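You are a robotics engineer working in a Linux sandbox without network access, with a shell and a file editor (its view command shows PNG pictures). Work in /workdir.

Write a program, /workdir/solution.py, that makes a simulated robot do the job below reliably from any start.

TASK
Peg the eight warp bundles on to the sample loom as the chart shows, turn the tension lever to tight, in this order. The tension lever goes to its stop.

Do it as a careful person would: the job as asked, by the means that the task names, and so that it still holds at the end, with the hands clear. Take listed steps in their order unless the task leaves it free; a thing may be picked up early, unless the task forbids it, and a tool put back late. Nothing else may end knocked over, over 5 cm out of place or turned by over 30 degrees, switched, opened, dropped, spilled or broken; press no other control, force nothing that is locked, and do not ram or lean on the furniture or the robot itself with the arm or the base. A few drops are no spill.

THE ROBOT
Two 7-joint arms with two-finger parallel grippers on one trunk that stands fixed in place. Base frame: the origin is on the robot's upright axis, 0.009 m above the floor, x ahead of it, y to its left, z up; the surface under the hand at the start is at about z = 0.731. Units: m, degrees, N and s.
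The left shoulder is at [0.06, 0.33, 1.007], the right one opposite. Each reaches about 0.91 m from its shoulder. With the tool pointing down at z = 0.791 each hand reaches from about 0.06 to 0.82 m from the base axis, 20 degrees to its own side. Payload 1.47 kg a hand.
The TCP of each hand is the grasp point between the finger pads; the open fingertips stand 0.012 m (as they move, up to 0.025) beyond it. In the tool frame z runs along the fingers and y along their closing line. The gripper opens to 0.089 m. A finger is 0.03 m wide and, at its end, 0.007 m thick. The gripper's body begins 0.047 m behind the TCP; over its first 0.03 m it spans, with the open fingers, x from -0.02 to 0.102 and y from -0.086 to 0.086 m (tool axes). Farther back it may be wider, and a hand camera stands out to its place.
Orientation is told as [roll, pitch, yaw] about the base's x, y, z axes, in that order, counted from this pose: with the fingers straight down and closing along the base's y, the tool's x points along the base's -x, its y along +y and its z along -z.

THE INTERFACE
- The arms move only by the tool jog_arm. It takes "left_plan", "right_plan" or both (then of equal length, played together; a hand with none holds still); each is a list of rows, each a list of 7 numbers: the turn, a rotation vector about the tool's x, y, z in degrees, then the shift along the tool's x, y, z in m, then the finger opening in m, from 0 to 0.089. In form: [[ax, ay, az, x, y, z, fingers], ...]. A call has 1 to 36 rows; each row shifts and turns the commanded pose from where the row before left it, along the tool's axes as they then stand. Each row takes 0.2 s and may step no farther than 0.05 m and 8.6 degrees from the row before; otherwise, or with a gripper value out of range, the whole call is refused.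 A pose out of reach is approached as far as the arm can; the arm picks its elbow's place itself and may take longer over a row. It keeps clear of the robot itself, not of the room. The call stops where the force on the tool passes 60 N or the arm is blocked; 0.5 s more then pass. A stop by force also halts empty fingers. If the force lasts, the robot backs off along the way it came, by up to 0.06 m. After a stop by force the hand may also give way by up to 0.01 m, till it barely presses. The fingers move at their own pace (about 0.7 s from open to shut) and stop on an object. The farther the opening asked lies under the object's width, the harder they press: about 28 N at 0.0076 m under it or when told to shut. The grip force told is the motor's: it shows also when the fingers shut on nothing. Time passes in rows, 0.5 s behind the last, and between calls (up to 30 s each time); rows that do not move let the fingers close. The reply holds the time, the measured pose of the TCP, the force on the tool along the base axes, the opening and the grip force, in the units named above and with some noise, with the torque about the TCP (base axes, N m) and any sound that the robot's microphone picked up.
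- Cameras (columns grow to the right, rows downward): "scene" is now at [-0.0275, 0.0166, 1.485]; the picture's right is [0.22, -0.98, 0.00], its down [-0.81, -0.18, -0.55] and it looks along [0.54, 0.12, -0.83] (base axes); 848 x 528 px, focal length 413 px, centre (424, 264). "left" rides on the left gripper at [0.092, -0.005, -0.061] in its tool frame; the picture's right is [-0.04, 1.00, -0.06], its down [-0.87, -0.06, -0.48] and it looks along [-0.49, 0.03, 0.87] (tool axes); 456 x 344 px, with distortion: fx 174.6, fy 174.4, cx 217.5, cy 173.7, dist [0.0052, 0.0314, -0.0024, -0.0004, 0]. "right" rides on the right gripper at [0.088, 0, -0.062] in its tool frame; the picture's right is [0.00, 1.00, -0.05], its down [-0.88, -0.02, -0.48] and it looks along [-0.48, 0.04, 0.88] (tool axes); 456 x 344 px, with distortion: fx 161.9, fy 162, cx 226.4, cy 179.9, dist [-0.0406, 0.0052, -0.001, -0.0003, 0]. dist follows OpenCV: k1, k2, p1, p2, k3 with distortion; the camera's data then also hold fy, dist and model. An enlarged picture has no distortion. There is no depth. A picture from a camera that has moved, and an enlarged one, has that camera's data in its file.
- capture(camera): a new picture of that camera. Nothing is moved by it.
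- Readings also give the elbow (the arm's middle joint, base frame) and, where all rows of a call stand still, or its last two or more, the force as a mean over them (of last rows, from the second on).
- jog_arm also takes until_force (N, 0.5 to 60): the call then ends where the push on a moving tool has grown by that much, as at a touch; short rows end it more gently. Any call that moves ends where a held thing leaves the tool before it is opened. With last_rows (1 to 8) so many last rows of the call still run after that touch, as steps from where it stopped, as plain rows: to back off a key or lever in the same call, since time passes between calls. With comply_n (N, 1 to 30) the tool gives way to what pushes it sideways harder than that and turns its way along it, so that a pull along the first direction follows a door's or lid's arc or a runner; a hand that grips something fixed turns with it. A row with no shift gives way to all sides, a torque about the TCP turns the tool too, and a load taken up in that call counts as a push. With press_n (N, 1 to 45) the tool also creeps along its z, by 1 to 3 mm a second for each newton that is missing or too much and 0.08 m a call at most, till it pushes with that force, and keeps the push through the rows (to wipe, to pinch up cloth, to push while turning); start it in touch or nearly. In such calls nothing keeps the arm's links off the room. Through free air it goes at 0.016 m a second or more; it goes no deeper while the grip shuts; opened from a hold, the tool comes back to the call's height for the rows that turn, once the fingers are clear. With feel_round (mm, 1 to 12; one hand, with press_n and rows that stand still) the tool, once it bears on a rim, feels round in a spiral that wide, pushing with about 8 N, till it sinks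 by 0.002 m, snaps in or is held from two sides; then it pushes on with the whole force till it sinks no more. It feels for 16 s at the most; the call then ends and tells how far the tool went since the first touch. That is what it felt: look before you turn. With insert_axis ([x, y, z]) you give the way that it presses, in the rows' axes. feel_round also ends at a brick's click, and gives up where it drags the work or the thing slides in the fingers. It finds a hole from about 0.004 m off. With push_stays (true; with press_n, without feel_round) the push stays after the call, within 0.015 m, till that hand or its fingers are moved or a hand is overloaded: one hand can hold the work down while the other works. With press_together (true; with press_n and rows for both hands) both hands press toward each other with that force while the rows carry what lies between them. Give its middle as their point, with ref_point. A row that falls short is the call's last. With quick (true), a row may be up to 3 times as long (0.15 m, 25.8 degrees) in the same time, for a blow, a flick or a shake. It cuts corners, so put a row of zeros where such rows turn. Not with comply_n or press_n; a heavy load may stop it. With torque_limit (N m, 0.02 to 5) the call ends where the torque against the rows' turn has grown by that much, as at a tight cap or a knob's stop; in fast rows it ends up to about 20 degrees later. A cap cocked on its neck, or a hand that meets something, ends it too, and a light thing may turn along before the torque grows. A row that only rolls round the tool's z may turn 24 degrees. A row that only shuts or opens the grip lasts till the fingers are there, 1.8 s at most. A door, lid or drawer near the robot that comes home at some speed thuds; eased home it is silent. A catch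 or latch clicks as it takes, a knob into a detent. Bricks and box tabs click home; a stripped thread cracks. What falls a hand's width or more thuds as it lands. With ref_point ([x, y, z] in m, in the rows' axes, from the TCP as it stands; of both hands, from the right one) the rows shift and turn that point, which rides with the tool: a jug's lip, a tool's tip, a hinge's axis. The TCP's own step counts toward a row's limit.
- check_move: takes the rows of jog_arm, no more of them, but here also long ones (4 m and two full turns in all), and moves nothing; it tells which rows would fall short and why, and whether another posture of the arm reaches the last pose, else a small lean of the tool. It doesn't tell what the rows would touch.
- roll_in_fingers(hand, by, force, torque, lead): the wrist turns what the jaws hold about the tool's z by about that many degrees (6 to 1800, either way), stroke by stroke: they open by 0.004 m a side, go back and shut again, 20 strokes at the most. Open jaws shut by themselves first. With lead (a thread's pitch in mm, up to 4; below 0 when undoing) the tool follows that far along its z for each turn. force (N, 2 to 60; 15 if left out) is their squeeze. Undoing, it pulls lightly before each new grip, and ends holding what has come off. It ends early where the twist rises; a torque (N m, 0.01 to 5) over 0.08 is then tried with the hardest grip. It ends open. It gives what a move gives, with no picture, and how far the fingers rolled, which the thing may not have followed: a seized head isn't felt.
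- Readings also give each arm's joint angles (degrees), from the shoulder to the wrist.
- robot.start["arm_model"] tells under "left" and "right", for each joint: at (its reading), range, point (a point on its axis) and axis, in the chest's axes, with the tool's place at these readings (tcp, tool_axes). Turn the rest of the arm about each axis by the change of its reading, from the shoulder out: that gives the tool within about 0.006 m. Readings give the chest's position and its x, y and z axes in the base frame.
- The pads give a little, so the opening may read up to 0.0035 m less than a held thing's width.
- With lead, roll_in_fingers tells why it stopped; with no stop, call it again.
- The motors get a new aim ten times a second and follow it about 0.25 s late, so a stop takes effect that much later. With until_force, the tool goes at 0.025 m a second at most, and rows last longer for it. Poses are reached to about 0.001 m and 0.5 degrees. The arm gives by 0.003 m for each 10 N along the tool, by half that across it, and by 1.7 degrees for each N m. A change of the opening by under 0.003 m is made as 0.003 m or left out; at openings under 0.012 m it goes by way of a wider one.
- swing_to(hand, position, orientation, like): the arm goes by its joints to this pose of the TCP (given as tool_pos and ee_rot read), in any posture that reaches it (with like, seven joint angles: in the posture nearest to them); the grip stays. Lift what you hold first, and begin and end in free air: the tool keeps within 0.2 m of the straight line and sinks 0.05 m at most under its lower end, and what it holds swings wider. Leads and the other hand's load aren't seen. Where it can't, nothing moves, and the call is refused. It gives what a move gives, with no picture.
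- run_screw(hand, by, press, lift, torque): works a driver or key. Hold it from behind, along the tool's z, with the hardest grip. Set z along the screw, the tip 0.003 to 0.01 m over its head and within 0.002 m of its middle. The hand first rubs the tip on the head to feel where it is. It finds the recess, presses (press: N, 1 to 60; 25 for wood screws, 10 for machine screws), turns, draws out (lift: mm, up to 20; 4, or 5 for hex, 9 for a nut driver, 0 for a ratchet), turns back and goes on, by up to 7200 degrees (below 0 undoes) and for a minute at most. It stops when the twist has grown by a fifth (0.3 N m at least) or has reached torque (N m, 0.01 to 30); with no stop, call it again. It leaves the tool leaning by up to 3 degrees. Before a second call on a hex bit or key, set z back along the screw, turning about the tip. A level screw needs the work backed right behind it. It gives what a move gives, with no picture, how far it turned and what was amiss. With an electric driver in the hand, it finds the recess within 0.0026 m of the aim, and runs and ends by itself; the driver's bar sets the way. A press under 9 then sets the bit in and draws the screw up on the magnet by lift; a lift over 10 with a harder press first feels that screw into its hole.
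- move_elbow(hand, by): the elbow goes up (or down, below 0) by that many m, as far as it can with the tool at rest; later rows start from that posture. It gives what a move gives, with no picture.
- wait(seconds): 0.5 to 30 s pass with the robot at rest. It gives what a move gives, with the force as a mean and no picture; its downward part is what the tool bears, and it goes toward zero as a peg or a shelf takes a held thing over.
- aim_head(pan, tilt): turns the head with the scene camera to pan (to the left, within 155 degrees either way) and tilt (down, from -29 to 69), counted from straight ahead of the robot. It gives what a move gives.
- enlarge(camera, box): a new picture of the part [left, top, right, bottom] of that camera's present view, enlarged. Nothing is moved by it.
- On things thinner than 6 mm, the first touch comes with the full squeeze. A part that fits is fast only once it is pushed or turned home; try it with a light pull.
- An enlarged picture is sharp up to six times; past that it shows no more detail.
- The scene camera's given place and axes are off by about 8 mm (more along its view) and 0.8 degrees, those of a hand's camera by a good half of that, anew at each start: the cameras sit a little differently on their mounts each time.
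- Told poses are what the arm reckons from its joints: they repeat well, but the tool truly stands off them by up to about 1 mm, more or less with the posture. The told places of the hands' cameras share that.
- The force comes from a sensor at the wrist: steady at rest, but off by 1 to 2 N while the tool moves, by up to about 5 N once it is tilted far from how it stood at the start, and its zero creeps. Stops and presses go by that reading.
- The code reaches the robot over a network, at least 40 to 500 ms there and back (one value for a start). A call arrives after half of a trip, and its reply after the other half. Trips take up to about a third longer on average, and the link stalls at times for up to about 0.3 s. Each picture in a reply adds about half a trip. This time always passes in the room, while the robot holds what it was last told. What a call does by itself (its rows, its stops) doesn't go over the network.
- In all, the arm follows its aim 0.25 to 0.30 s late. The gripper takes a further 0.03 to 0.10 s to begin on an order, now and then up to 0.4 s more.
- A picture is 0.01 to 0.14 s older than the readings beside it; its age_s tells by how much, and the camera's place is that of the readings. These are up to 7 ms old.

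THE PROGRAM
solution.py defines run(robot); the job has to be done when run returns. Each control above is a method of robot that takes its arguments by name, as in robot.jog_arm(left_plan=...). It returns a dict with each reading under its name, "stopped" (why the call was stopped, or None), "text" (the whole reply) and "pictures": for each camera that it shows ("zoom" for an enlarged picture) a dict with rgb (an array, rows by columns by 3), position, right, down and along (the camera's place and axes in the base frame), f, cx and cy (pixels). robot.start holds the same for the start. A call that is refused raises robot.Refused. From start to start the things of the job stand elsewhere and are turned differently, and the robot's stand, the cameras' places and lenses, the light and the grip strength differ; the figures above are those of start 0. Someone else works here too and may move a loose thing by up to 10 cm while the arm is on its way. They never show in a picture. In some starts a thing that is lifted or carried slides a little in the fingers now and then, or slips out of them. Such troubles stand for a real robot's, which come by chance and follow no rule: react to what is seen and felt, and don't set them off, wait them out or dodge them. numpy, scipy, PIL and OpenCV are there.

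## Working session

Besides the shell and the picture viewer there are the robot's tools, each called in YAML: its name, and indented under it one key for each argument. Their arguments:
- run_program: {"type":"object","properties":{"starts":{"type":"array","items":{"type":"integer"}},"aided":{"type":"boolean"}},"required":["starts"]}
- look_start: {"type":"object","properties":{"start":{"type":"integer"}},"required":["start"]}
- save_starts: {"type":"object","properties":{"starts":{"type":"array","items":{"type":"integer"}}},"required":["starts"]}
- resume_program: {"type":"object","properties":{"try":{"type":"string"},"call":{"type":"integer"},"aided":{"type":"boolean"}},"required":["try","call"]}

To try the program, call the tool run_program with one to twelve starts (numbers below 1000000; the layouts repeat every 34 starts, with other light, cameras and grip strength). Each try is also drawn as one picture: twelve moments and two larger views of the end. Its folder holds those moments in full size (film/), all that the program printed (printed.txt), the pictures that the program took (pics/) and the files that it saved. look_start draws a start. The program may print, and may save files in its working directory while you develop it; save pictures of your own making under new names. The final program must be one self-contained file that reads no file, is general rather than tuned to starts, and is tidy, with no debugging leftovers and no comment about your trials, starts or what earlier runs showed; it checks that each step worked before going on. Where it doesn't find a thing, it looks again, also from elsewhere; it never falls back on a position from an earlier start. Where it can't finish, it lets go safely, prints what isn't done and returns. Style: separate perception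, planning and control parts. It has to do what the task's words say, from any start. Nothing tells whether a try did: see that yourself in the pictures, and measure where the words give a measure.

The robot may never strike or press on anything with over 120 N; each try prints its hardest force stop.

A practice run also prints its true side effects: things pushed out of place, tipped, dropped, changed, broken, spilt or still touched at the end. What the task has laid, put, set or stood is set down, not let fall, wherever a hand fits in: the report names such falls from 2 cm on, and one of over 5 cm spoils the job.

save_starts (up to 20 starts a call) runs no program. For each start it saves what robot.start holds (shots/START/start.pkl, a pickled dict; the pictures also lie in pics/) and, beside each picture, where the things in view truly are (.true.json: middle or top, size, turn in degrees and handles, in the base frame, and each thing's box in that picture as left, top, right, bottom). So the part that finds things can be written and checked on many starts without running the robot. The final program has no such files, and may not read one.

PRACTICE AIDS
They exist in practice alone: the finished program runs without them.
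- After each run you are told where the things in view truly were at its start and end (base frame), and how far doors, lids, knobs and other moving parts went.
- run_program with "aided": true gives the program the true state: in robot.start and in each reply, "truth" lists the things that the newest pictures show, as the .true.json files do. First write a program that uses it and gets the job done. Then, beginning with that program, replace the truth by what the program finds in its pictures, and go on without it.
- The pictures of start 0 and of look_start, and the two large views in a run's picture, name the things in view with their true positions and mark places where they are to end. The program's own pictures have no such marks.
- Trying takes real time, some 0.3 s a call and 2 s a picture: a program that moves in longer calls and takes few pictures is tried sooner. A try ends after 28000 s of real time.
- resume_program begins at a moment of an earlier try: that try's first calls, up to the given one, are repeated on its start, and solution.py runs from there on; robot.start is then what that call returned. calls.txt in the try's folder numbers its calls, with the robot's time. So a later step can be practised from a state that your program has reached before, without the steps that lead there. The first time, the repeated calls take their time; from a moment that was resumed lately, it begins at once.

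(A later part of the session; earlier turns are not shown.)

```bash
cd /workdir && cat src/p_rig.py src/q_setup.py
```

```text
# ======================================================================================
# Control: moving and looking
# ======================================================================================

WIDE_OPEN = 0.089
MOST_ROWS = 36
ARM_GIVE = np.array([0.00015, 0.00015, 0.0003])   # per newton, with the fingers down
SWING_ROWS = 5                     # as long as one swing of a peg on its cord
CLEAR_SIGHT = turn(Y, -19.0) @ Z   # in tool axes: where the hand camera sees past the fingers


class Trouble(Exception):
    """A step did not work."""


def insist(condition, complaint):
    if not condition:
        raise Trouble(complaint)


def pace(rows, steady):
    """The share of a move that is done after each of at least so many rows.

    A steady move speeds up and slows down over one swing of a hanging peg, and so leaves it at rest.
    """
    count = int(rows) + 1
    speeds = np.convolve(np.ones(count + -count % SWING_ROWS), np.ones(SWING_ROWS)) if steady else np.ones(count)
    return np.cumsum(speeds) / speeds.sum()


class Hand:
    """One arm with its gripper and camera."""

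    def __init__(self, rig, name):
        self.rig, self.name = rig, name
        self.side = 1.0 if name == "left" else -1.0
        start = rig.robot.start
        chest = pose_of(start["chest position"], np.array(start["chest axes"]).T)
        self.kinematics = Kinematics(start["arm_model"][name], chest)
        self.lens = start["pictures"][name]
        self.told_mount = inverse(self.pose) @ camera_pose(self.lens)
        self.correction, self.gains = np.eye(4), np.ones(3)
        self.aim = self.pose
        self.opening = min(self.width, WIDE_OPEN)
        self.held = None

    def reading(self, name):
        return np.array(self.rig.readings[f"{self.name}_{name}"], float)

    @property
    def pose(self):
        axes = Rotation.from_euler("xyz", self.reading("ee_rot"), degrees=True).as_matrix() @ FINGERS_DOWN
        return pose_of(self.reading("tool_pos"), axes)

    @property
    def width(self):
        return float(self.reading("gripper_width"))

    @property
    def force(self):
        return self.reading("force")

    @property
    def has_peg(self):
        return self.opening == 0.0 and 0.012 < self.width < 0.0178

    @property
    def joints(self):
        return self.reading("joint angles")

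    @property
    def mount(self):
        return self.told_mount @ self.correction

    @property
    def other(self):
        return self.rig.right if self is self.rig.left else self.rig.left

    def move(self, *poses, opening=None, **options):
        if opening is not None:
            self.opening = opening
        return self.rig.move({self: poses}, **options)

    def grip(self, opening):
        return self.move(self.aim, opening=opening)

    def posture(self, goal):
        joints = self.kinematics.elbow_up(goal)
        if joints is None:
            raise Trouble(f"the {self.name} hand cannot reach {np.round(goal[:3, 3], 2)}")
        return joints

    def swing(self, goal):
        """Go briskly through free air, and end with the elbow up."""
        joints, angles = self.posture(goal), roll_pitch_yaw(goal[:3, :3] @ FINGERS_DOWN.T)
        try:
            reply = self.rig.call("swing_to", hand=self.name, position=goal[:3, 3].tolist(),
                                  orientation=angles.tolist(), like=joints.tolist())
        except Trouble:
            arrived = self.carry(goal)
        else:
            self.aim = goal
            arrived = self.arrived(reply)
        if not arrived:
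            raise Trouble(f"the {self.name} arm was stopped on its way")

    def carry(self, goal):
        """Go steadily, with the wrist on a straight line and the tool turning the way round that the joints allow."""
        first, last, to_wrist = self.joints, self.posture(goal), pose_of(self.kinematics.wrist)

        def axes(share):
            return self.kinematics.forward(first + share * (last - first))[0][:3, :3]

        def on_way(share):
            rest = blend(*ends, share)
            return pose_of(rest[:3, 3], axes(share) @ rest[:3, :3]) @ inverse(to_wrist)

        ends = [pose_of((pose @ to_wrist)[:3, 3], axes(share).T @ pose[:3, :3]) for share, pose in enumerate((self.aim, goal))]
        tenths = [inverse(on_way(k / 10)) @ on_way(k / 10 + 0.1) for k in range(10)]
        rows = 10 * max(max(norm(way[:3, 3]) / 0.04, norm(rotvec(way[:3, :3])) / 7.5) for way in tenths)
        return self.move(*map(on_way, pace(rows, steady=True)))

    def relax(self, free_force):
        """Give way till the tool bears next to no load."""
        for _ in range(5):
            load = self.force - free_force
            if norm(load) < 3.5:
                break
            self.move(shifted(self.aim, load * ARM_GIVE), loaded=True)

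    def arrived(self, reply, loaded=False):
        """Whether the tool is where it was sent. Later moves go on from where it is.

        Under load the arm gives: it then stands off its aim without having failed, and keeps that aim.
        """
        if loaded and not reply["stopped"]:
            return True
        there, self.aim = self.is_at(self.aim), self.pose
        return there and not reply["stopped"]

    def is_at(self, goal):
        off = inverse(goal) @ self.pose
        return norm(off[:3, 3]) < 0.008 and norm(rotvec(off[:3, :3])) < 4.0

    def bearing(self, target):
        return heading(target - self.kinematics.shoulder)

    def viewpoint(self, target, distance, yaw, tilt=0.0, toward=0.0):
        """The tool pose that shows the target from this distance, looking down but for a tilt toward a heading."""
        axes = turn(turn(Z, toward) @ Y, -tilt) @ turn(Z, yaw) @ turn(Y, 19.0) @ FINGERS_DOWN
        return pose_of(target - axes @ (self.mount[:3, 3] + distance * CLEAR_SIGHT), axes)

    def box_round(self, points):
        """The part of the camera's own picture that holds these points."""
        lens = self.lens
        local = apply(inverse(self.pose @ self.mount), np.reshape(points, (-1, 3)))
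        flat = np.clip(local[:, :2] / np.maximum(local[:, 2:], 1e-3), -1.7, 1.7)
        squared = np.minimum(norm(flat) ** 2, 2.0)[:, None]
        k1, k2 = lens.get("dist", [0.0, 0.0])[:2]
        pixels = lens["f"] * flat * (1 + k1 * squared + k2 * squared ** 2) + [lens["cx"], lens["cy"]]
        size = np.array(lens["rgb"].shape[1::-1])
        low = np.clip(pixels.min(0), 0, size - 40)
        return np.r_[low, np.clip(pixels.max(0), low + 40, size)]

    def enlarge(self, box):
        picture = self.rig.call("enlarge", camera=self.name, box=[int(round(b)) for b in box])["pictures"]["zoom"]
        view = view_of(picture)
        return view.seen_from(view.pose @ self.correction)

    def look(self, points, margin=0.0):
        """An enlarged picture of these points and a margin round them."""
        around = np.reshape(points, (-1, 1, 3)) + margin * np.vstack([np.eye(3), -np.eye(3)])
        return self.enlarge(self.box_round(around))

    def look_sharply(self, points):
        """A picture of these points, put together from enlargements of its quarters."""
        left, top, right, bottom = box = self.box_round(points)
        x, y = (left + right) / 2, (top + bottom) / 2
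        return stitch(self.enlarge(box), [self.enlarge([a, c, b, d]) for a, b in ((left, x + 2), (x - 2, right))
                                          for c, d in ((top, y + 2), (y - 2, bottom))])


class Rig:
    """The robot with its two hands and its latest readings."""

    def __init__(self, robot):
        self.robot = robot
        self.readings = robot.start
        self.left, self.right = self.hands = Hand(self, "left"), Hand(self, "right")

    def call(self, control, **arguments):
        try:
            reply = getattr(self.robot, control)(**arguments)
        except self.robot.Refused as refusal:
            raise Trouble(f"{control} was refused: {refusal}") from refusal
        if "left_tool_pos" in reply:
            self.readings = reply
        return reply

    def wait(self, seconds):
        return self.call("wait", seconds=seconds)

    def move(self, paths, step=0.045, swivel=8.0, steady=False, loaded=False, **options):
        """Take the hands through their poses together, in rows of at most this step and swivel.

        Returns whether all arrived.
        """
        tracks = {hand: [hand.aim] for hand in paths}
        for goals in zip(*paths.values()):
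            legs = [(track, track[-1], goal) for track, goal in zip(tracks.values(), goals)]
            ways = [inverse(origin) @ goal for _, origin, goal in legs]
            rows = max(max(norm(way[:3, 3]) / step, norm(rotvec(way[:3, :3])) / swivel) for way in ways)
            for track, origin, goal in legs:
                track += [blend(origin, goal, share) for share in pace(rows, steady)]
        for first in range(0, len(next(iter(tracks.values()))) - 1, MOST_ROWS):
            plans = {}
            for hand, track in tracks.items():
                part = track[first:first + MOST_ROWS + 1]
                ways = [inverse(a) @ b for a, b in zip(part, part[1:])]
                plans[f"{hand.name}_plan"] = [np.r_[rotvec(w[:3, :3]), w[:3, 3], hand.opening].tolist() for w in ways]
            reply = self.call("jog_arm", **plans, **options)
            for hand, track in tracks.items():
                hand.aim = track[:first + MOST_ROWS + 1][-1]
            if not all([hand.arrived(reply, loaded) for hand in tracks]):
                return False
        return True


# ======================================================================================
# Control: getting to know the workplace
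# ======================================================================================

def park(hand):
    goal = pose_of([0.42, 0.04 + 0.40 * hand.side, 1.10], turn(Z, -60.0 * hand.side) @ FINGERS_DOWN)
    if not hand.is_at(goal):
        hand.swing(goal)


def locate_loom(rig):
    park(rig.right)
    for x, y, distance, tilt in ((0.5, 0.08, 0.40, 0), (0.5, 0.08, 0.33, 20), (0.5, -0.1, 0.38, 10),
                                 (0.5, 0.26, 0.38, 10), (0.62, 0.08, 0.38, 25)):
        middle = np.array([x, y, ROUGH_BAR_HEIGHT])
        rig.left.swing(rig.left.viewpoint(middle, distance, -80.0, tilt))
        loom = find_loom(rig.left.look(middle, 0.27), middle)
        if loom is not None:
            return loom
    raise Trouble("the loom was not found")


def measure_loom(rig, loom):
    """Sight the holes from many sides, which also tells how each camera sits on its hand."""
    middle = loom.holes.mean((0, 1))
    sightings, miss = {hand: [] for hand in rig.hands}, np.inf
    for hand in rig.hands:
        park(hand.other)
        for distance, yaw, tilt, sway in ((0.25, 35, 30, 0), (0.22, 70, 35, -60), (0.34, 100, 25, 0), (0.22, 130, 30, 70),
                                          (0.21, 185, 0, 0), (0.25, 110, 10, 0), (0.28, 60, 15, -30), (0.23, 90, 20, 30)):
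            bearing = hand.bearing(middle)
            goal = hand.viewpoint(middle, distance, bearing - hand.side * yaw, tilt, bearing + hand.side * sway)
            if len(sightings[hand]) == 5 or hand.kinematics.elbow_up(goal) is None:
                continue
            hand.swing(goal)
            view = hand.look(loom.holes, 0.025)
            found = sight_holes(view, loom)
            if len(found) >= 6:
                sightings[hand].append((view.seen_from(view.pose @ inverse(hand.correction)), found))
                loom, corrections, miss = adjust(loom, sightings)
                for camera, correction in corrections.items():
                    camera.correction = correction
    if miss > 0.001 or min(map(len, sightings.values())) < 3:
        raise Trouble("the loom's holes could not be measured")
    return loom


def study_chart(hand, loom):
    """The colours of the lanes, from the chart that stands behind the loom."""
    for y, distance, tilt, yaw in ((0.32, 0.42, 50, 70), (0.36, 0.46, 58, 90), (0.22, 0.42, 45, 60),
                                   (0.0, 0.50, 55, 70), (-0.25, 0.55, 60, 70)):
        target = loom.point(0.40, y, 0.04)
        goal = hand.viewpoint(target, distance, hand.bearing(target) - hand.side * yaw, tilt, hand.bearing(target))
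        if hand.kinematics.elbow_up(goal) is None:
            continue
        hand.swing(goal)
        wide = hand.look(target, 0.3)
        for outline in list(ladders(wide))[::3]:
            palette = read_chart(hand.look(wide.eye + distance * wide.rays(outline), 0.03))
            if palette is not None:
                return palette
    raise Trouble("the chart could not be read")
```

```bash
cd /workdir && cat src/r_fetch.py src/s_string.py src/t_job.py
```

```text
# ======================================================================================
# Control: fetching bundles from the table
# ======================================================================================

# In the loom's frame: x and y looked at, half the width seen, distance, tilt, heading of the tilt.
LOOKOUTS = ((0.12, -0.35, 0.27, 0.44, 0, 0), (0.12, 0.35, 0.27, 0.44, 0, 0), (0.12, 0.01, 0.22, 0.42, 0, 0),
            (0.14, -0.01, 0.17, 0.33, 30, 0), (0.25, -0.22, 0.22, 0.40, 8, 0), (0.25, 0.22, 0.22, 0.42, 8, 0),
            (-0.02, -0.20, 0.20, 0.36, 15, 45), (-0.02, 0.20, 0.20, 0.36, 15, -45),
            (0.12, -0.55, 0.25, 0.42, 10, -90), (0.12, 0.55, 0.25, 0.42, 25, 90))
CARRY_HEIGHT = 0.36


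class Table:
    """Finds the loose bundles, lifts the one that comes off most easily, and lays bundles down."""

    def __init__(self, rig, loom, palette, strung):
        self.rig, self.loom, self.palette, self.strung = rig, loom, palette, strung
        self.boards, self.pale = {}, np.zeros(PLAN.shape[:2], bool)
        self.sightings = {}
        self.failures = []

    def hand_for(self, y):
        return self.rig.left if y > 0.0 else self.rig.right

    def ground(self):
        return ground_heights(self.loom, self.boards.values(), self.pale, self.strung)

    def forget(self, lane=None):
        """Drop what was seen along with this lane's bundle, or everything."""
        self.sightings = {lookout: bundles for lookout, bundles in self.sightings.items()
                          if lane is not None and all(bundle.lane != lane for bundle in bundles)}

    def survey(self, lookout):
        x, y, half, distance, tilt, toward = lookout
        hand, loom = self.hand_for(y), self.loom
        goal = hand.viewpoint(loom.point(x, y, LYING), distance, loom.yaw - 90.0 * hand.side, tilt, loom.yaw + toward)
        self.sightings[lookout] = []
        if hand.kinematics.ease(goal) < 0.0:
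            return
        park(hand.other)
        hand.swing(goal)
        if hand.opening < 0.08:
            hand.grip(WIDE_OPEN)
        corners = lattice([x - half, x + half], [y - half, y + half], [LYING]).reshape(-1, 3)
        view = hand.look_sharply(apply(loom.frame, corners)).within(loom.frame)
        area = footprint(corners) & (~LOOM_AREA | (abs(y) < 0.1))
        pegs = find_pegs(view, area)
        if pegs:
            hand.gains = white_balance(view, pegs)
        boards, pale = find_furniture(view, pegs)
        for frame, size in boards:
            self.boards.setdefault(frame[1, 3] > 0.0, (frame, size))
        self.pale |= pale
        bundles, ground = find_bundles(view, area & ~self.pale, pegs, self.palette, hand.gains), self.ground()
        for bundle in bundles:
            bundle.pegs = [settled(peg, view.eye, ground) for peg in bundle.pegs]
        self.sightings[lookout] = [bundle for bundle in bundles if bundle.lane not in self.strung]

    def strain(self, hand, pose):
        joints = hand.kinematics.elbow_up(self.loom.frame @ pose)
        if joints is None or min(hand.kinematics.spare(joints), joints[3] - 10.0) < 12.0:
            return np.inf
        return abs(joints[6] - 60.0) / 500.0

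    @property
    def bundles(self):
        return sum(self.sightings.values(), [])

    def cords(self, but_lane=None):
        return np.vstack([np.empty((0, 3))] + [bundle.cord for bundle in self.bundles if bundle.lane != but_lane])

    def terrain(self, but_peg=None, but_cord=None):
        pegs = [peg for bundle in self.bundles for peg in bundle.pegs]
        return Terrain(self.ground(), [peg for peg in pegs if not but_peg or peg.gap(but_peg) > 0.012],
                       self.cords(but_cord), np.reshape([peg.at(BAND) for peg in pegs], (-1, 3)))

    def choices(self):
        """The ways to take a bundle: cost, hand, grasp and bundle."""
        for bundle in self.bundles:
            in_loom = any(abs(peg.seat[1]) < 0.14 and 0.0 < peg.seat[0] < 0.25 for peg in bundle.pegs) or (
                len(bundle.pegs) == 1 and grown(LOOM_AREA, 0.01)[cells(bundle.cord)].any())
            burden = 4.0 * len(bundle.under) - 5.0 * in_loom + 4.0 * (not bundle.pegs)
            for peg in [*bundle.pegs, None]:
                terrain = self.terrain(but_peg=peg) if peg else self.terrain(but_cord=bundle.lane)
                grasps = peg_grasps(peg, terrain, self.cords()) if peg else cord_grasps(bundle, terrain, self.cords(bundle.lane))
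                for grasp, place in itertools.product(grasps, self.failures):
                    grasp.cost += 2.5 * (norm(grasp.place - place) < 0.02)
                grasps.sort(key=lambda grasp: grasp.cost)
                grasp = best_grasp(grasps, terrain, lambda pose: self.strain(self.hand_for(pose[1, 3]), pose))
                if grasp:
                    hand = self.hand_for(grasp.pose[1, 3])
                    yield grasp.cost + burden + hand.side, hand, grasp, bundle

    def choose(self):
        """Look beside the loom, into it if a bundle is missing, and farther if none can be taken; then choose one."""
        for lookout in LOOKOUTS[:4]:
            if lookout not in self.sightings and len({bundle.lane for bundle in self.bundles if bundle.pegs} | self.strung) < LANES:
                self.survey(lookout)
        choices = list(self.choices())
        for lookout in LOOKOUTS:
            if lookout not in self.sightings and all(grasp.cost > 6.0 or not bundle.pegs for _, _, grasp, bundle in choices):
                self.survey(lookout)
                choices = list(self.choices())
        insist(choices, "no bundle is to be seen that can be taken")
        return min(choices, key=lambda choice: choice[0])[1:]

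    def look_again(self, hand, grasp):
        """The grasp, suited to where its peg is seen from close by."""
        view = hand.look(apply(self.loom.frame, grasp.peg.ends), 0.025).within(self.loom.frame)
        height = grasp.place[2]
        peg, share = seek_peg(view, [grasp.peg], 0.012, lambda p: [(p.at(HEAD_MIDDLE)[2] - height) / 0.003, p.axis[2] / 0.15])
        insist(share > 0.4 and peg.gap(grasp.peg) < 0.015, "the peg is no longer where it was seen")
        terrain = self.terrain(but_peg=grasp.peg)
        grasps = peg_grasps(settled(peg, view.eye, self.ground()), terrain, self.cords())
        alike = [other for other in grasps if other.pose[:3, 0] @ grasp.pose[:3, 0] > 0.5]
        grasp = best_grasp(alike, terrain, lambda pose: self.strain(hand, pose))
        insist(grasp, "there is no room for the fingers")
        return grasp

    def pinch(self, hand, grasp):
        """Close the fingers on a peg or cord; returns the grasp as it was made."""
        frame = self.loom.frame
        ready = frame @ grasp.pose @ pose_of(-APPROACH * Z)
        above = within_reach(hand.kinematics, at_height(ready, frame[2, 3] + 0.18))
        park(hand.other)
        hand.opening = PICK_OPENING
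        insist(hand.carry(above) and hand.move(ready, step=0.025), "the hand was stopped above the bundle")
        if grasp.peg:
            grasp = self.look_again(hand, grasp)
        goal = frame @ grasp.pose
        hand.move(goal @ pose_of(-(APPROACH - 0.02) * Z))
        free_force = hand.force
        hand.move(shifted(goal, -(0.001 if grasp.peg else 0.003) * Z), step=0.005, until_force=6.0)
        insist(norm(hand.pose[:3, 3] - goal[:3, 3]) < 0.0065, "the fingers met something on their way down")
        hand.grip(0.0)
        hand.relax(free_force)
        insist(hand.has_peg if grasp.peg else 0.0005 < hand.width < 0.009, "the fingers did not get hold")
        hand.held = grasp.peg and grasp.peg.moved(inverse(hand.pose) @ frame)
        return grasp

    def lift(self, hand, grasp, bundle):
        path = [within_reach(hand.kinematics, self.loom.frame @ pose) for pose in lift_path(grasp, bundle, self.terrain())]
        start = hand.pose
        if not hand.move(*path, step=0.005, until_force=9.0) and hand.width > 0.0005:
            hand.move(path[0], step=0.02)
            hand.move(start, step=0.005, until_force=5.0)
            hand.grip(PICK_OPENING)
            raise Trouble("the bundle is caught on something")
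        high = within_reach(hand.kinematics, at_height(hand.aim, self.loom.frame[2, 3] + CARRY_HEIGHT))
        insist(hand.width > 0.0005 and hand.move(high, step=0.025, steady=True), "the bundle slipped as it was lifted")

    def fetch(self):
        """Lift a bundle by one peg. Where neither can be got at, it is first moved to open ground by its cord."""
        for _ in range(6):
            hand, grasp, bundle = self.choose()
            self.failures.append(grasp.place)
            grasp = self.pinch(hand, grasp)
            self.lift(hand, grasp, bundle)
            self.failures.pop()
            if not grasp.peg:
                self.lay_down(hand)
            self.forget(bundle.lane)
            if grasp.peg:
                return
        raise Trouble("no peg could be got at")

    def lay_down(self, hand):
        """Lay out the bundle that hangs from this hand on open ground, drawing it along so that its pegs lie flat."""
        first, last = free_strip(self.terrain(), hand.side)
        axes = turn(Z, -60.0 * hand.side) @ FINGERS_DOWN
        high, *sinking, down, clear = (
            within_reach(hand.kinematics, self.loom.frame @ pose_of(first + share * (last - first) + height * Z, axes))
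            for share, height in ((0.0, CARRY_HEIGHT - TABLE), (0.0, 0.28 if hand.held else 0.2), (0.7, 0.07), (1.0, 0.07),
                                  (1.0, FINGERTIP + 0.003), (1.0, 0.25)))
        hand.carry(high)
        hand.move(*sinking, step=0.015)
        hand.move(down, step=0.005, until_force=4.0)
        hand.grip(0.035)
        hand.held = None
        hand.move(sinking[-1], clear, step=0.02)


# ======================================================================================
# Control: getting both pegs of a bundle the right way into the hands
# ======================================================================================

def between_pads(peg):
    return [peg.at(HEAD_MIDDLE)[1] / 0.002, peg.axis[1] / 0.03]


class Station:
    """The place in free air where a bundle is passed from hand to hand."""

    def __init__(self, rig, loom):
        self.rig, self.top = rig, station_top(loom, rig.hands)
        self.length = CORD_LENGTH

    def hold_up(self, hand):
        goal = bringing(hand.held.at(BAND), self.top, inward(hand.side, 0.0, -180.0))
        if not hand.is_at(goal):
            withdraw(hand.other)
            park(hand.other)
            insist(hand.carry(goal) or not hand.has_peg, "the bundle could not be held up")
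        return hand.has_peg

    def find_hanging(self, hand):
        """The peg at the cord's lower end, once it hangs still; None if it is not seen."""
        def seek(place, reach):
            guesses = [Peg(place, Z)] + [Peg(place, turn(Z, way) @ turn(X, 16.0) @ Z) for way in range(0, 360, 45)]
            peg, share = seek_peg(hand.look(place, reach + 0.025), guesses, reach)
            return peg if share > 0.55 and norm(peg.seat - place) < 2.0 * reach else None

        recent, misses = [], 0
        for _ in range(30):
            peg = seek(recent[-1].seat if recent else self.top - (self.length - 0.06 * (misses % 3)) * Z, 0.045)
            recent, misses = (recent[-2:] + [peg], misses) if peg else ([], misses + 1)
            if misses > 8 or not hand.other.has_peg:
                return None
            if peg is None or max(peg.gap(earlier) for earlier in recent) > 0.004:
                recent = recent[-1:]
                self.rig.wait(2.3)
            elif len(recent) == 3:
                break
        return peg

    def catch(self, hand):
        """Take the hanging peg by its head, from below."""
        hand.opening, hand.held = WIDE_OPEN, None
        watch = pose_of(self.top - (self.length - 0.01) * Z + 0.09 * hand.side * Y, inward(hand.side, 0.0, -180.0))
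        if not hand.carry(watch):
            return
        peg = self.find_hanging(hand)
        if not hand.other.has_peg:
            return
        insist(peg, "the hanging peg is not to be seen")
        from_side = hand.look(peg.ends, 0.02)
        if not hand.move(catching_pose(hand.side, peg) @ pose_of(-0.04 * Z), opening=0.06):
            return
        from_below = hand.look(peg.ends, 0.02)
        closer, share = fit_peg([from_side, from_below], peg)
        peg = closer if share > 0.5 else peg
        self.length = min(norm(self.top - peg.at(BAND)), CORD_LENGTH)
        if hand.move(catching_pose(hand.side, peg), step=0.015):
            hand.grip(0.0)
            hand.held = HELD
        if not hand.has_peg:
            hand.grip(0.06)
            hand.move(hand.aim @ pose_of(-0.05 * Z), watch)

    def pass_to(self, places, attitudes, bulge):
        return self.rig.move({hand: passing_path(hand.side, hand.aim, hand.held, places[hand], attitudes, bulge)
                              for hand in self.rig.hands}, step=0.03)

    def let_hang(self, hand):
        """Bring this hand under the other one, and leave its peg hanging there."""
        places = {hand.other: self.top, hand: self.top - (self.length - 0.025) * Z}
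        if self.pass_to(places, [0.0, -180.0], 0.3 * self.length) and hand.other.has_peg:
            hand.move(shifted(hand.aim, -0.02 * Z), step=0.005, until_force=3.0)
            if hand.other.has_peg:
                hand.grip(0.03)
                hand.move(hand.aim @ pose_of(-0.07 * Z), opening=0.06, step=0.015)
                self.length = CORD_LENGTH

    def inspect(self):
        """Let each camera measure the peg in the other hand. Returns the colour of the bands; None if it failed."""
        places = {hand: self.top - 0.245 * Z + 0.045 * hand.side * Y for hand in self.rig.hands}
        if not self.pass_to(places, [-10.0, 0.0], 0.04):
            return None
        colours = []
        for hand in self.rig.hands:
            view = hand.other.look(HELD.moved(hand.pose).ends, 0.015).within(hand.pose)
            guesses = [HELD.moved(pose_of(HELD.at(HEAD_MIDDLE), turn(Y, tilt)) @ pose_of(-HELD.at(HEAD_MIDDLE)))
                       for tilt in (0, -12, 12, -25, 25)]
            peg, share = seek_peg(view, guesses, 0.014, between_pads)
            if share < 0.45:
                self.let_hang(hand)
                return None
            colours.append(peg_colours(view, peg)[1] * white_balance(view, [peg]))
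            hand.held = Peg(peg.seat * (X + Z), unit(peg.axis * (X + Z)))
        return np.mean(colours, 0)

    def take_both_pegs(self):
        """Go on until each hand has one peg ready for its hole. Returns the bundle's colour."""
        self.length = CORD_LENGTH
        for _ in range(16):
            holders = [hand for hand in self.rig.hands if hand.has_peg]
            unready = [hand for hand in holders if not is_ready(hand.held)]
            insist(holders, "the bundle slipped out of the fingers")
            if len(holders) == 1:
                if self.hold_up(holders[0]):
                    self.catch(holders[0].other)
            elif unready:
                self.let_hang(max(unready, key=lambda hand: hand.held.gap(HELD)))
            else:
                colour = self.inspect()
                if colour is not None and all(hand.has_peg and is_ready(hand.held) for hand in holders):
                    return colour
        raise Trouble("the pegs could not be taken the right way")


def withdraw(hand):
    """Open an empty hand and draw it back."""
    if hand.opening < 0.08:
        hand.grip(max(hand.opening, PICK_OPENING))
        hand.move(hand.aim @ pose_of(-0.08 * Z), step=0.02)
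        hand.grip(WIDE_OPEN)
    hand.held = None


# ======================================================================================
# Control: pegging a bundle on to the loom
# ======================================================================================

HARDEST_PUSH = 45.0


def clicked(rig):
    return any(line.startswith("heard") and ("snap" in line or "click" in line) for line in rig.readings["text"].splitlines())


def depth_in(hand, socket):
    return socket.hole[2] - apply(hand.pose, hand.held.at(PIN_TIP))[2]


def hover(sockets, height, spread=1.0):
    """For each hand the pose at this height over its hole, with the hands so far apart against the holes."""
    middle = np.mean([socket.hole for socket in sockets.values()], 0)
    return {hand: socket.pose(hand.side, hand.held, height * Z + (spread - 1.0) * (socket.hole - middle))
            for hand, socket in sockets.items()}


def move_over(rig, sockets, stages, **options):
    poses = [hover(sockets, *stage) for stage in stages]
    return rig.move({hand: [stage[hand] for stage in poses] for hand in sockets}, **options) and all(
        hand.has_peg for hand in sockets)


def bring_over(rig, sockets):
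    """Carry the bundle over its lane and lower its cord between the pins of the raddle."""
    turning = {hand: [pose_of(pose[:3, 3] + 0.04 * hand.side * Y, inward(hand.side, -30.0, 0.0))]
               for hand, pose in hover(sockets, 0.28, 0.6).items()}
    if not (rig.move(turning, step=0.035) and move_over(rig, sockets, [(0.15, 0.7), (0.11, 0.7)], step=0.03)
            and move_over(rig, sockets, [(0.09, 0.9), (0.06, 1.03), (0.035, 1.03)], step=0.005, until_force=7.0)):
        return False
    for hand, socket in sockets.items():
        view = hand.look([socket.hole, *hand.held.moved(hand.pose).ends], 0.012)
        hole = centre_hole(view, socket.hole)
        if hole is not None:
            socket.hole = hole
    return move_over(rig, sockets, [(0.005, 1.03), (0.003, 1.0)], step=0.01)


def enter(hand, socket, free_force):
    """Slide the pin into the mouth of its hole, feeling round for it if it meets the rim."""
    hand.move(socket.pose(hand.side, hand.held, -0.008 * Z), step=0.002, until_force=9.0)
    if hand.has_peg and depth_in(hand, socket) < 0.003:
        hand.move(socket.pose(hand.side, hand.held, (0.001 - depth_in(hand, socket)) * Z))
        hand.move(hand.aim, hand.aim, press_n=9.0, feel_round=5.0, insert_axis=hand.held.axis.tolist())
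    hand.relax(free_force)
    return hand.has_peg and depth_in(hand, socket) > 0.003


def push_home(hand, free_force):
    """Push down in short steps till the peg clicks, then take the load off. Returns whether it clicked."""
    heard, lowest = False, hand.pose[2, 3] - PIN_TIP - 0.002
    for _ in range(20):
        load = hand.force - free_force
        if heard or load[2] > HARDEST_PUSH or hand.pose[2, 3] < lowest:
            break
        yielding = np.clip(0.5 * ARM_GIVE * (X + Y) * load, -0.0005, 0.0005)
        hand.move(shifted(hand.aim, yielding - 0.002 * Z), loaded=True)
        heard = clicked(hand.rig)
    hand.relax(free_force)
    return heard


def peg_on(rig, sockets):
    """Push both pegs in and let go of them. Returns for each hand whether its peg clicked.

    If a peg does not enter its hole, both are lifted clear again and the answer is None.
    """
    if bring_over(rig, sockets):
        free_forces = {hand: hand.force for hand in sockets}
        if all(enter(hand, socket, free_forces[hand]) for hand, socket in sockets.items()):
            clicks = {hand: push_home(hand, free_forces[hand]) for hand in sockets}
            for hand in sockets:
                hand.opening, hand.held = PICK_OPENING + 0.004, None
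            rig.move({hand: [hand.aim] for hand in sockets})
            rig.move({hand: [shifted(hand.aim, 0.06 * Z)] for hand in sockets}, step=0.02)
            return clicks
    middle = np.mean([hand.aim[:3, 3] for hand in sockets], 0)
    rig.move({hand: [shifted(hand.aim, 0.03 * Z), shifted(hand.aim, 0.1 * Z + 0.3 * (middle - hand.aim[:3, 3]))]
              for hand in sockets}, step=0.015)
    return None


def standing_gap(hand, socket):
    """How far the peg in this hole is seen to stand off its seat; None if no peg stands there."""
    def upright(peg):
        return [*(peg.seat - socket.hole)[:2] / 0.0005, *peg.axis[:2] / 0.03]

    view = hand.look(Peg(socket.hole, -Z).ends, 0.02)
    peg, share = max((fit_peg([view], Peg(socket.hole + gap * Z, -Z), upright) for gap in (0.0, 0.005)), key=lambda fit: fit[1])
    return peg.seat[2] - socket.hole[2] if share > 0.4 else None


def press_down(hand, socket, gap):
    """Press on the peg's head with the shut fingers."""
    def tips_at(height):
        return bringing(FINGERTIP * Z, socket.hole + (height - HEAD_END) * Z, turn(Z, socket.yaw) @ inward(hand.side, -80.0, 0.0))

    hand.move(tips_at(0.04), opening=0.0, step=0.015)
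    hand.move(tips_at(gap + 0.005), step=0.005, until_force=6.0)
    free_force = hand.force
    hand.move(tips_at(-0.002), step=0.002, until_force=5.0)
    heard = push_home(hand, free_force)
    hand.move(tips_at(0.04), step=0.02)
    hand.grip(PICK_OPENING)
    return heard


def make_sure(hand, socket, has_clicked):
    """Whether the peg is home in the end; it is pressed again if it did not click or is seen to stand off."""
    for attempt in range(3):
        gap = standing_gap(hand, socket)
        if gap is None:
            return has_clicked
        if gap < 0.0012 and (has_clicked or attempt):
            return True
        has_clicked |= press_down(hand, socket, gap)
    return has_clicked


# ======================================================================================
# Control: the tension lever
# ======================================================================================

def sight_lever(hand, loom):
    target = apply(loom.frame, LEVER_PIVOT + 0.045 * Z)
    for tilt, toward in ((40, 70), (35, 45), (45, 95)):
        hand.swing(hand.viewpoint(target, 0.26, loom.yaw + 90.0, tilt, loom.yaw + toward))
        angle = lever_angle(hand.look(target, 0.09).within(loom.frame))
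        if angle is not None:
            return angle
    raise Trouble("the tension lever was not found")


def pull_lever(hand, loom, angle):
    """Take the knob and turn the lever toward tight till it goes no farther. Returns the angle of its stop."""
    def reached():
        x, _, z = loom.local(hand.pose[:3, 3]) - LEVER_PIVOT
        return heading([z, x])

    hand.opening = 0.045
    insist(hand.carry(shifted(lever_pose(loom, angle, 0.08), 0.08 * Z)) and hand.move(lever_pose(loom, angle, 0.06), step=0.025)
           and hand.move(lever_pose(loom, angle), step=0.005, until_force=8.0), "the hand was stopped short of the lever")
    free_force = hand.force
    hand.grip(0.0)
    insist(0.017 < hand.width < 0.03, "the lever's knob is not in the fingers")
    angles, loads = [reached()], [0.0]
    for aim in np.arange(angle - 4.0, -80.0, -4.0):
        insist(hand.move(lever_pose(loom, aim), loaded=True), "the lever could not be turned")
        angles.append(reached())
        loads.append(abs((hand.force - free_force) @ hand.pose[:3, 0]))
        stands = len(angles) > 3 and angles[-3] - angles[-1] < 3.5 and loads[-1] - loads[-3] > 7.0
        if stands and angles[-1] < 0.0 or loads[-1] > HARDEST_PUSH + 5.0:
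            break
    hand.move(lever_pose(loom, reached()), loaded=True)
    hand.grip(0.045)
    hand.move(hand.aim @ pose_of(-0.07 * Z), step=0.02)
    insist(stands and angles[-1] < 0.0, "the lever did not come to its stop")
    return angles[-1]


def tighten(rig, loom):
    hand = rig.right
    park(rig.left)
    stop = pull_lever(hand, loom, sight_lever(hand, loom))
    hand.move(shifted(hand.aim, 0.1 * Z), opening=WIDE_OPEN)
    insist(sight_lever(hand, loom) < stop + 7.0, "the lever went back from its stop")


# ======================================================================================
# The job
# ======================================================================================

class Job:
    def __init__(self, rig):
        self.rig, self.strung = rig, set()
        self.loom = measure_loom(rig, locate_loom(rig))
        self.palette = study_chart(rig.left, self.loom)
        self.table = Table(rig, self.loom, self.palette, self.strung)
        self.station = Station(rig, self.loom)

    def string_one(self):
        self.table.fetch()
        for _ in range(4):
            lane = int(nearest_lane(self.station.take_both_pegs(), self.palette)[0])
            insist(lane not in self.strung, "the bundle's colour is that of a lane that is done")
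            sockets = share_out(self.rig.hands, self.loom, lane)
            clicks = peg_on(self.rig, sockets)
            if clicks:
                if all([make_sure(hand, socket, clicks[hand]) for hand, socket in sockets.items()]):
                    self.strung.add(lane)
                self.rig.move({hand: [within_reach(hand.kinematics, shifted(hand.aim, 0.12 * Z + 0.12 * hand.side * Y))]
                               for hand in sockets})
                return
        raise Trouble("the pegs did not go into their holes")

    def recover(self):
        """Lay down what is held, and get both hands up and empty."""
        hands = self.rig.hands
        if all(hand.has_peg and hand.held for hand in hands):
            self.station.let_hang(self.rig.left)
        for hand in sorted(hands, key=lambda hand: hand.has_peg):
            if hand.has_peg and hand.held:
                self.table.lay_down(hand)
            withdraw(hand)
            hand.move(within_reach(hand.kinematics, at_height(hand.aim, max(hand.aim[2, 3], self.loom.frame[2, 3] + 0.2))))
        self.table.forget()


def run(robot):
    rig = Rig(robot)
    job = Job(rig)
    for _ in range(20):
        try:
            if len(job.strung) == LANES:
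                tighten(rig, job.loom)
                break
            job.string_one()
        except Trouble as trouble:
            print(f"Trying again: {trouble}.")
            job.recover()
    for hand in rig.hands:
        park(hand)
```

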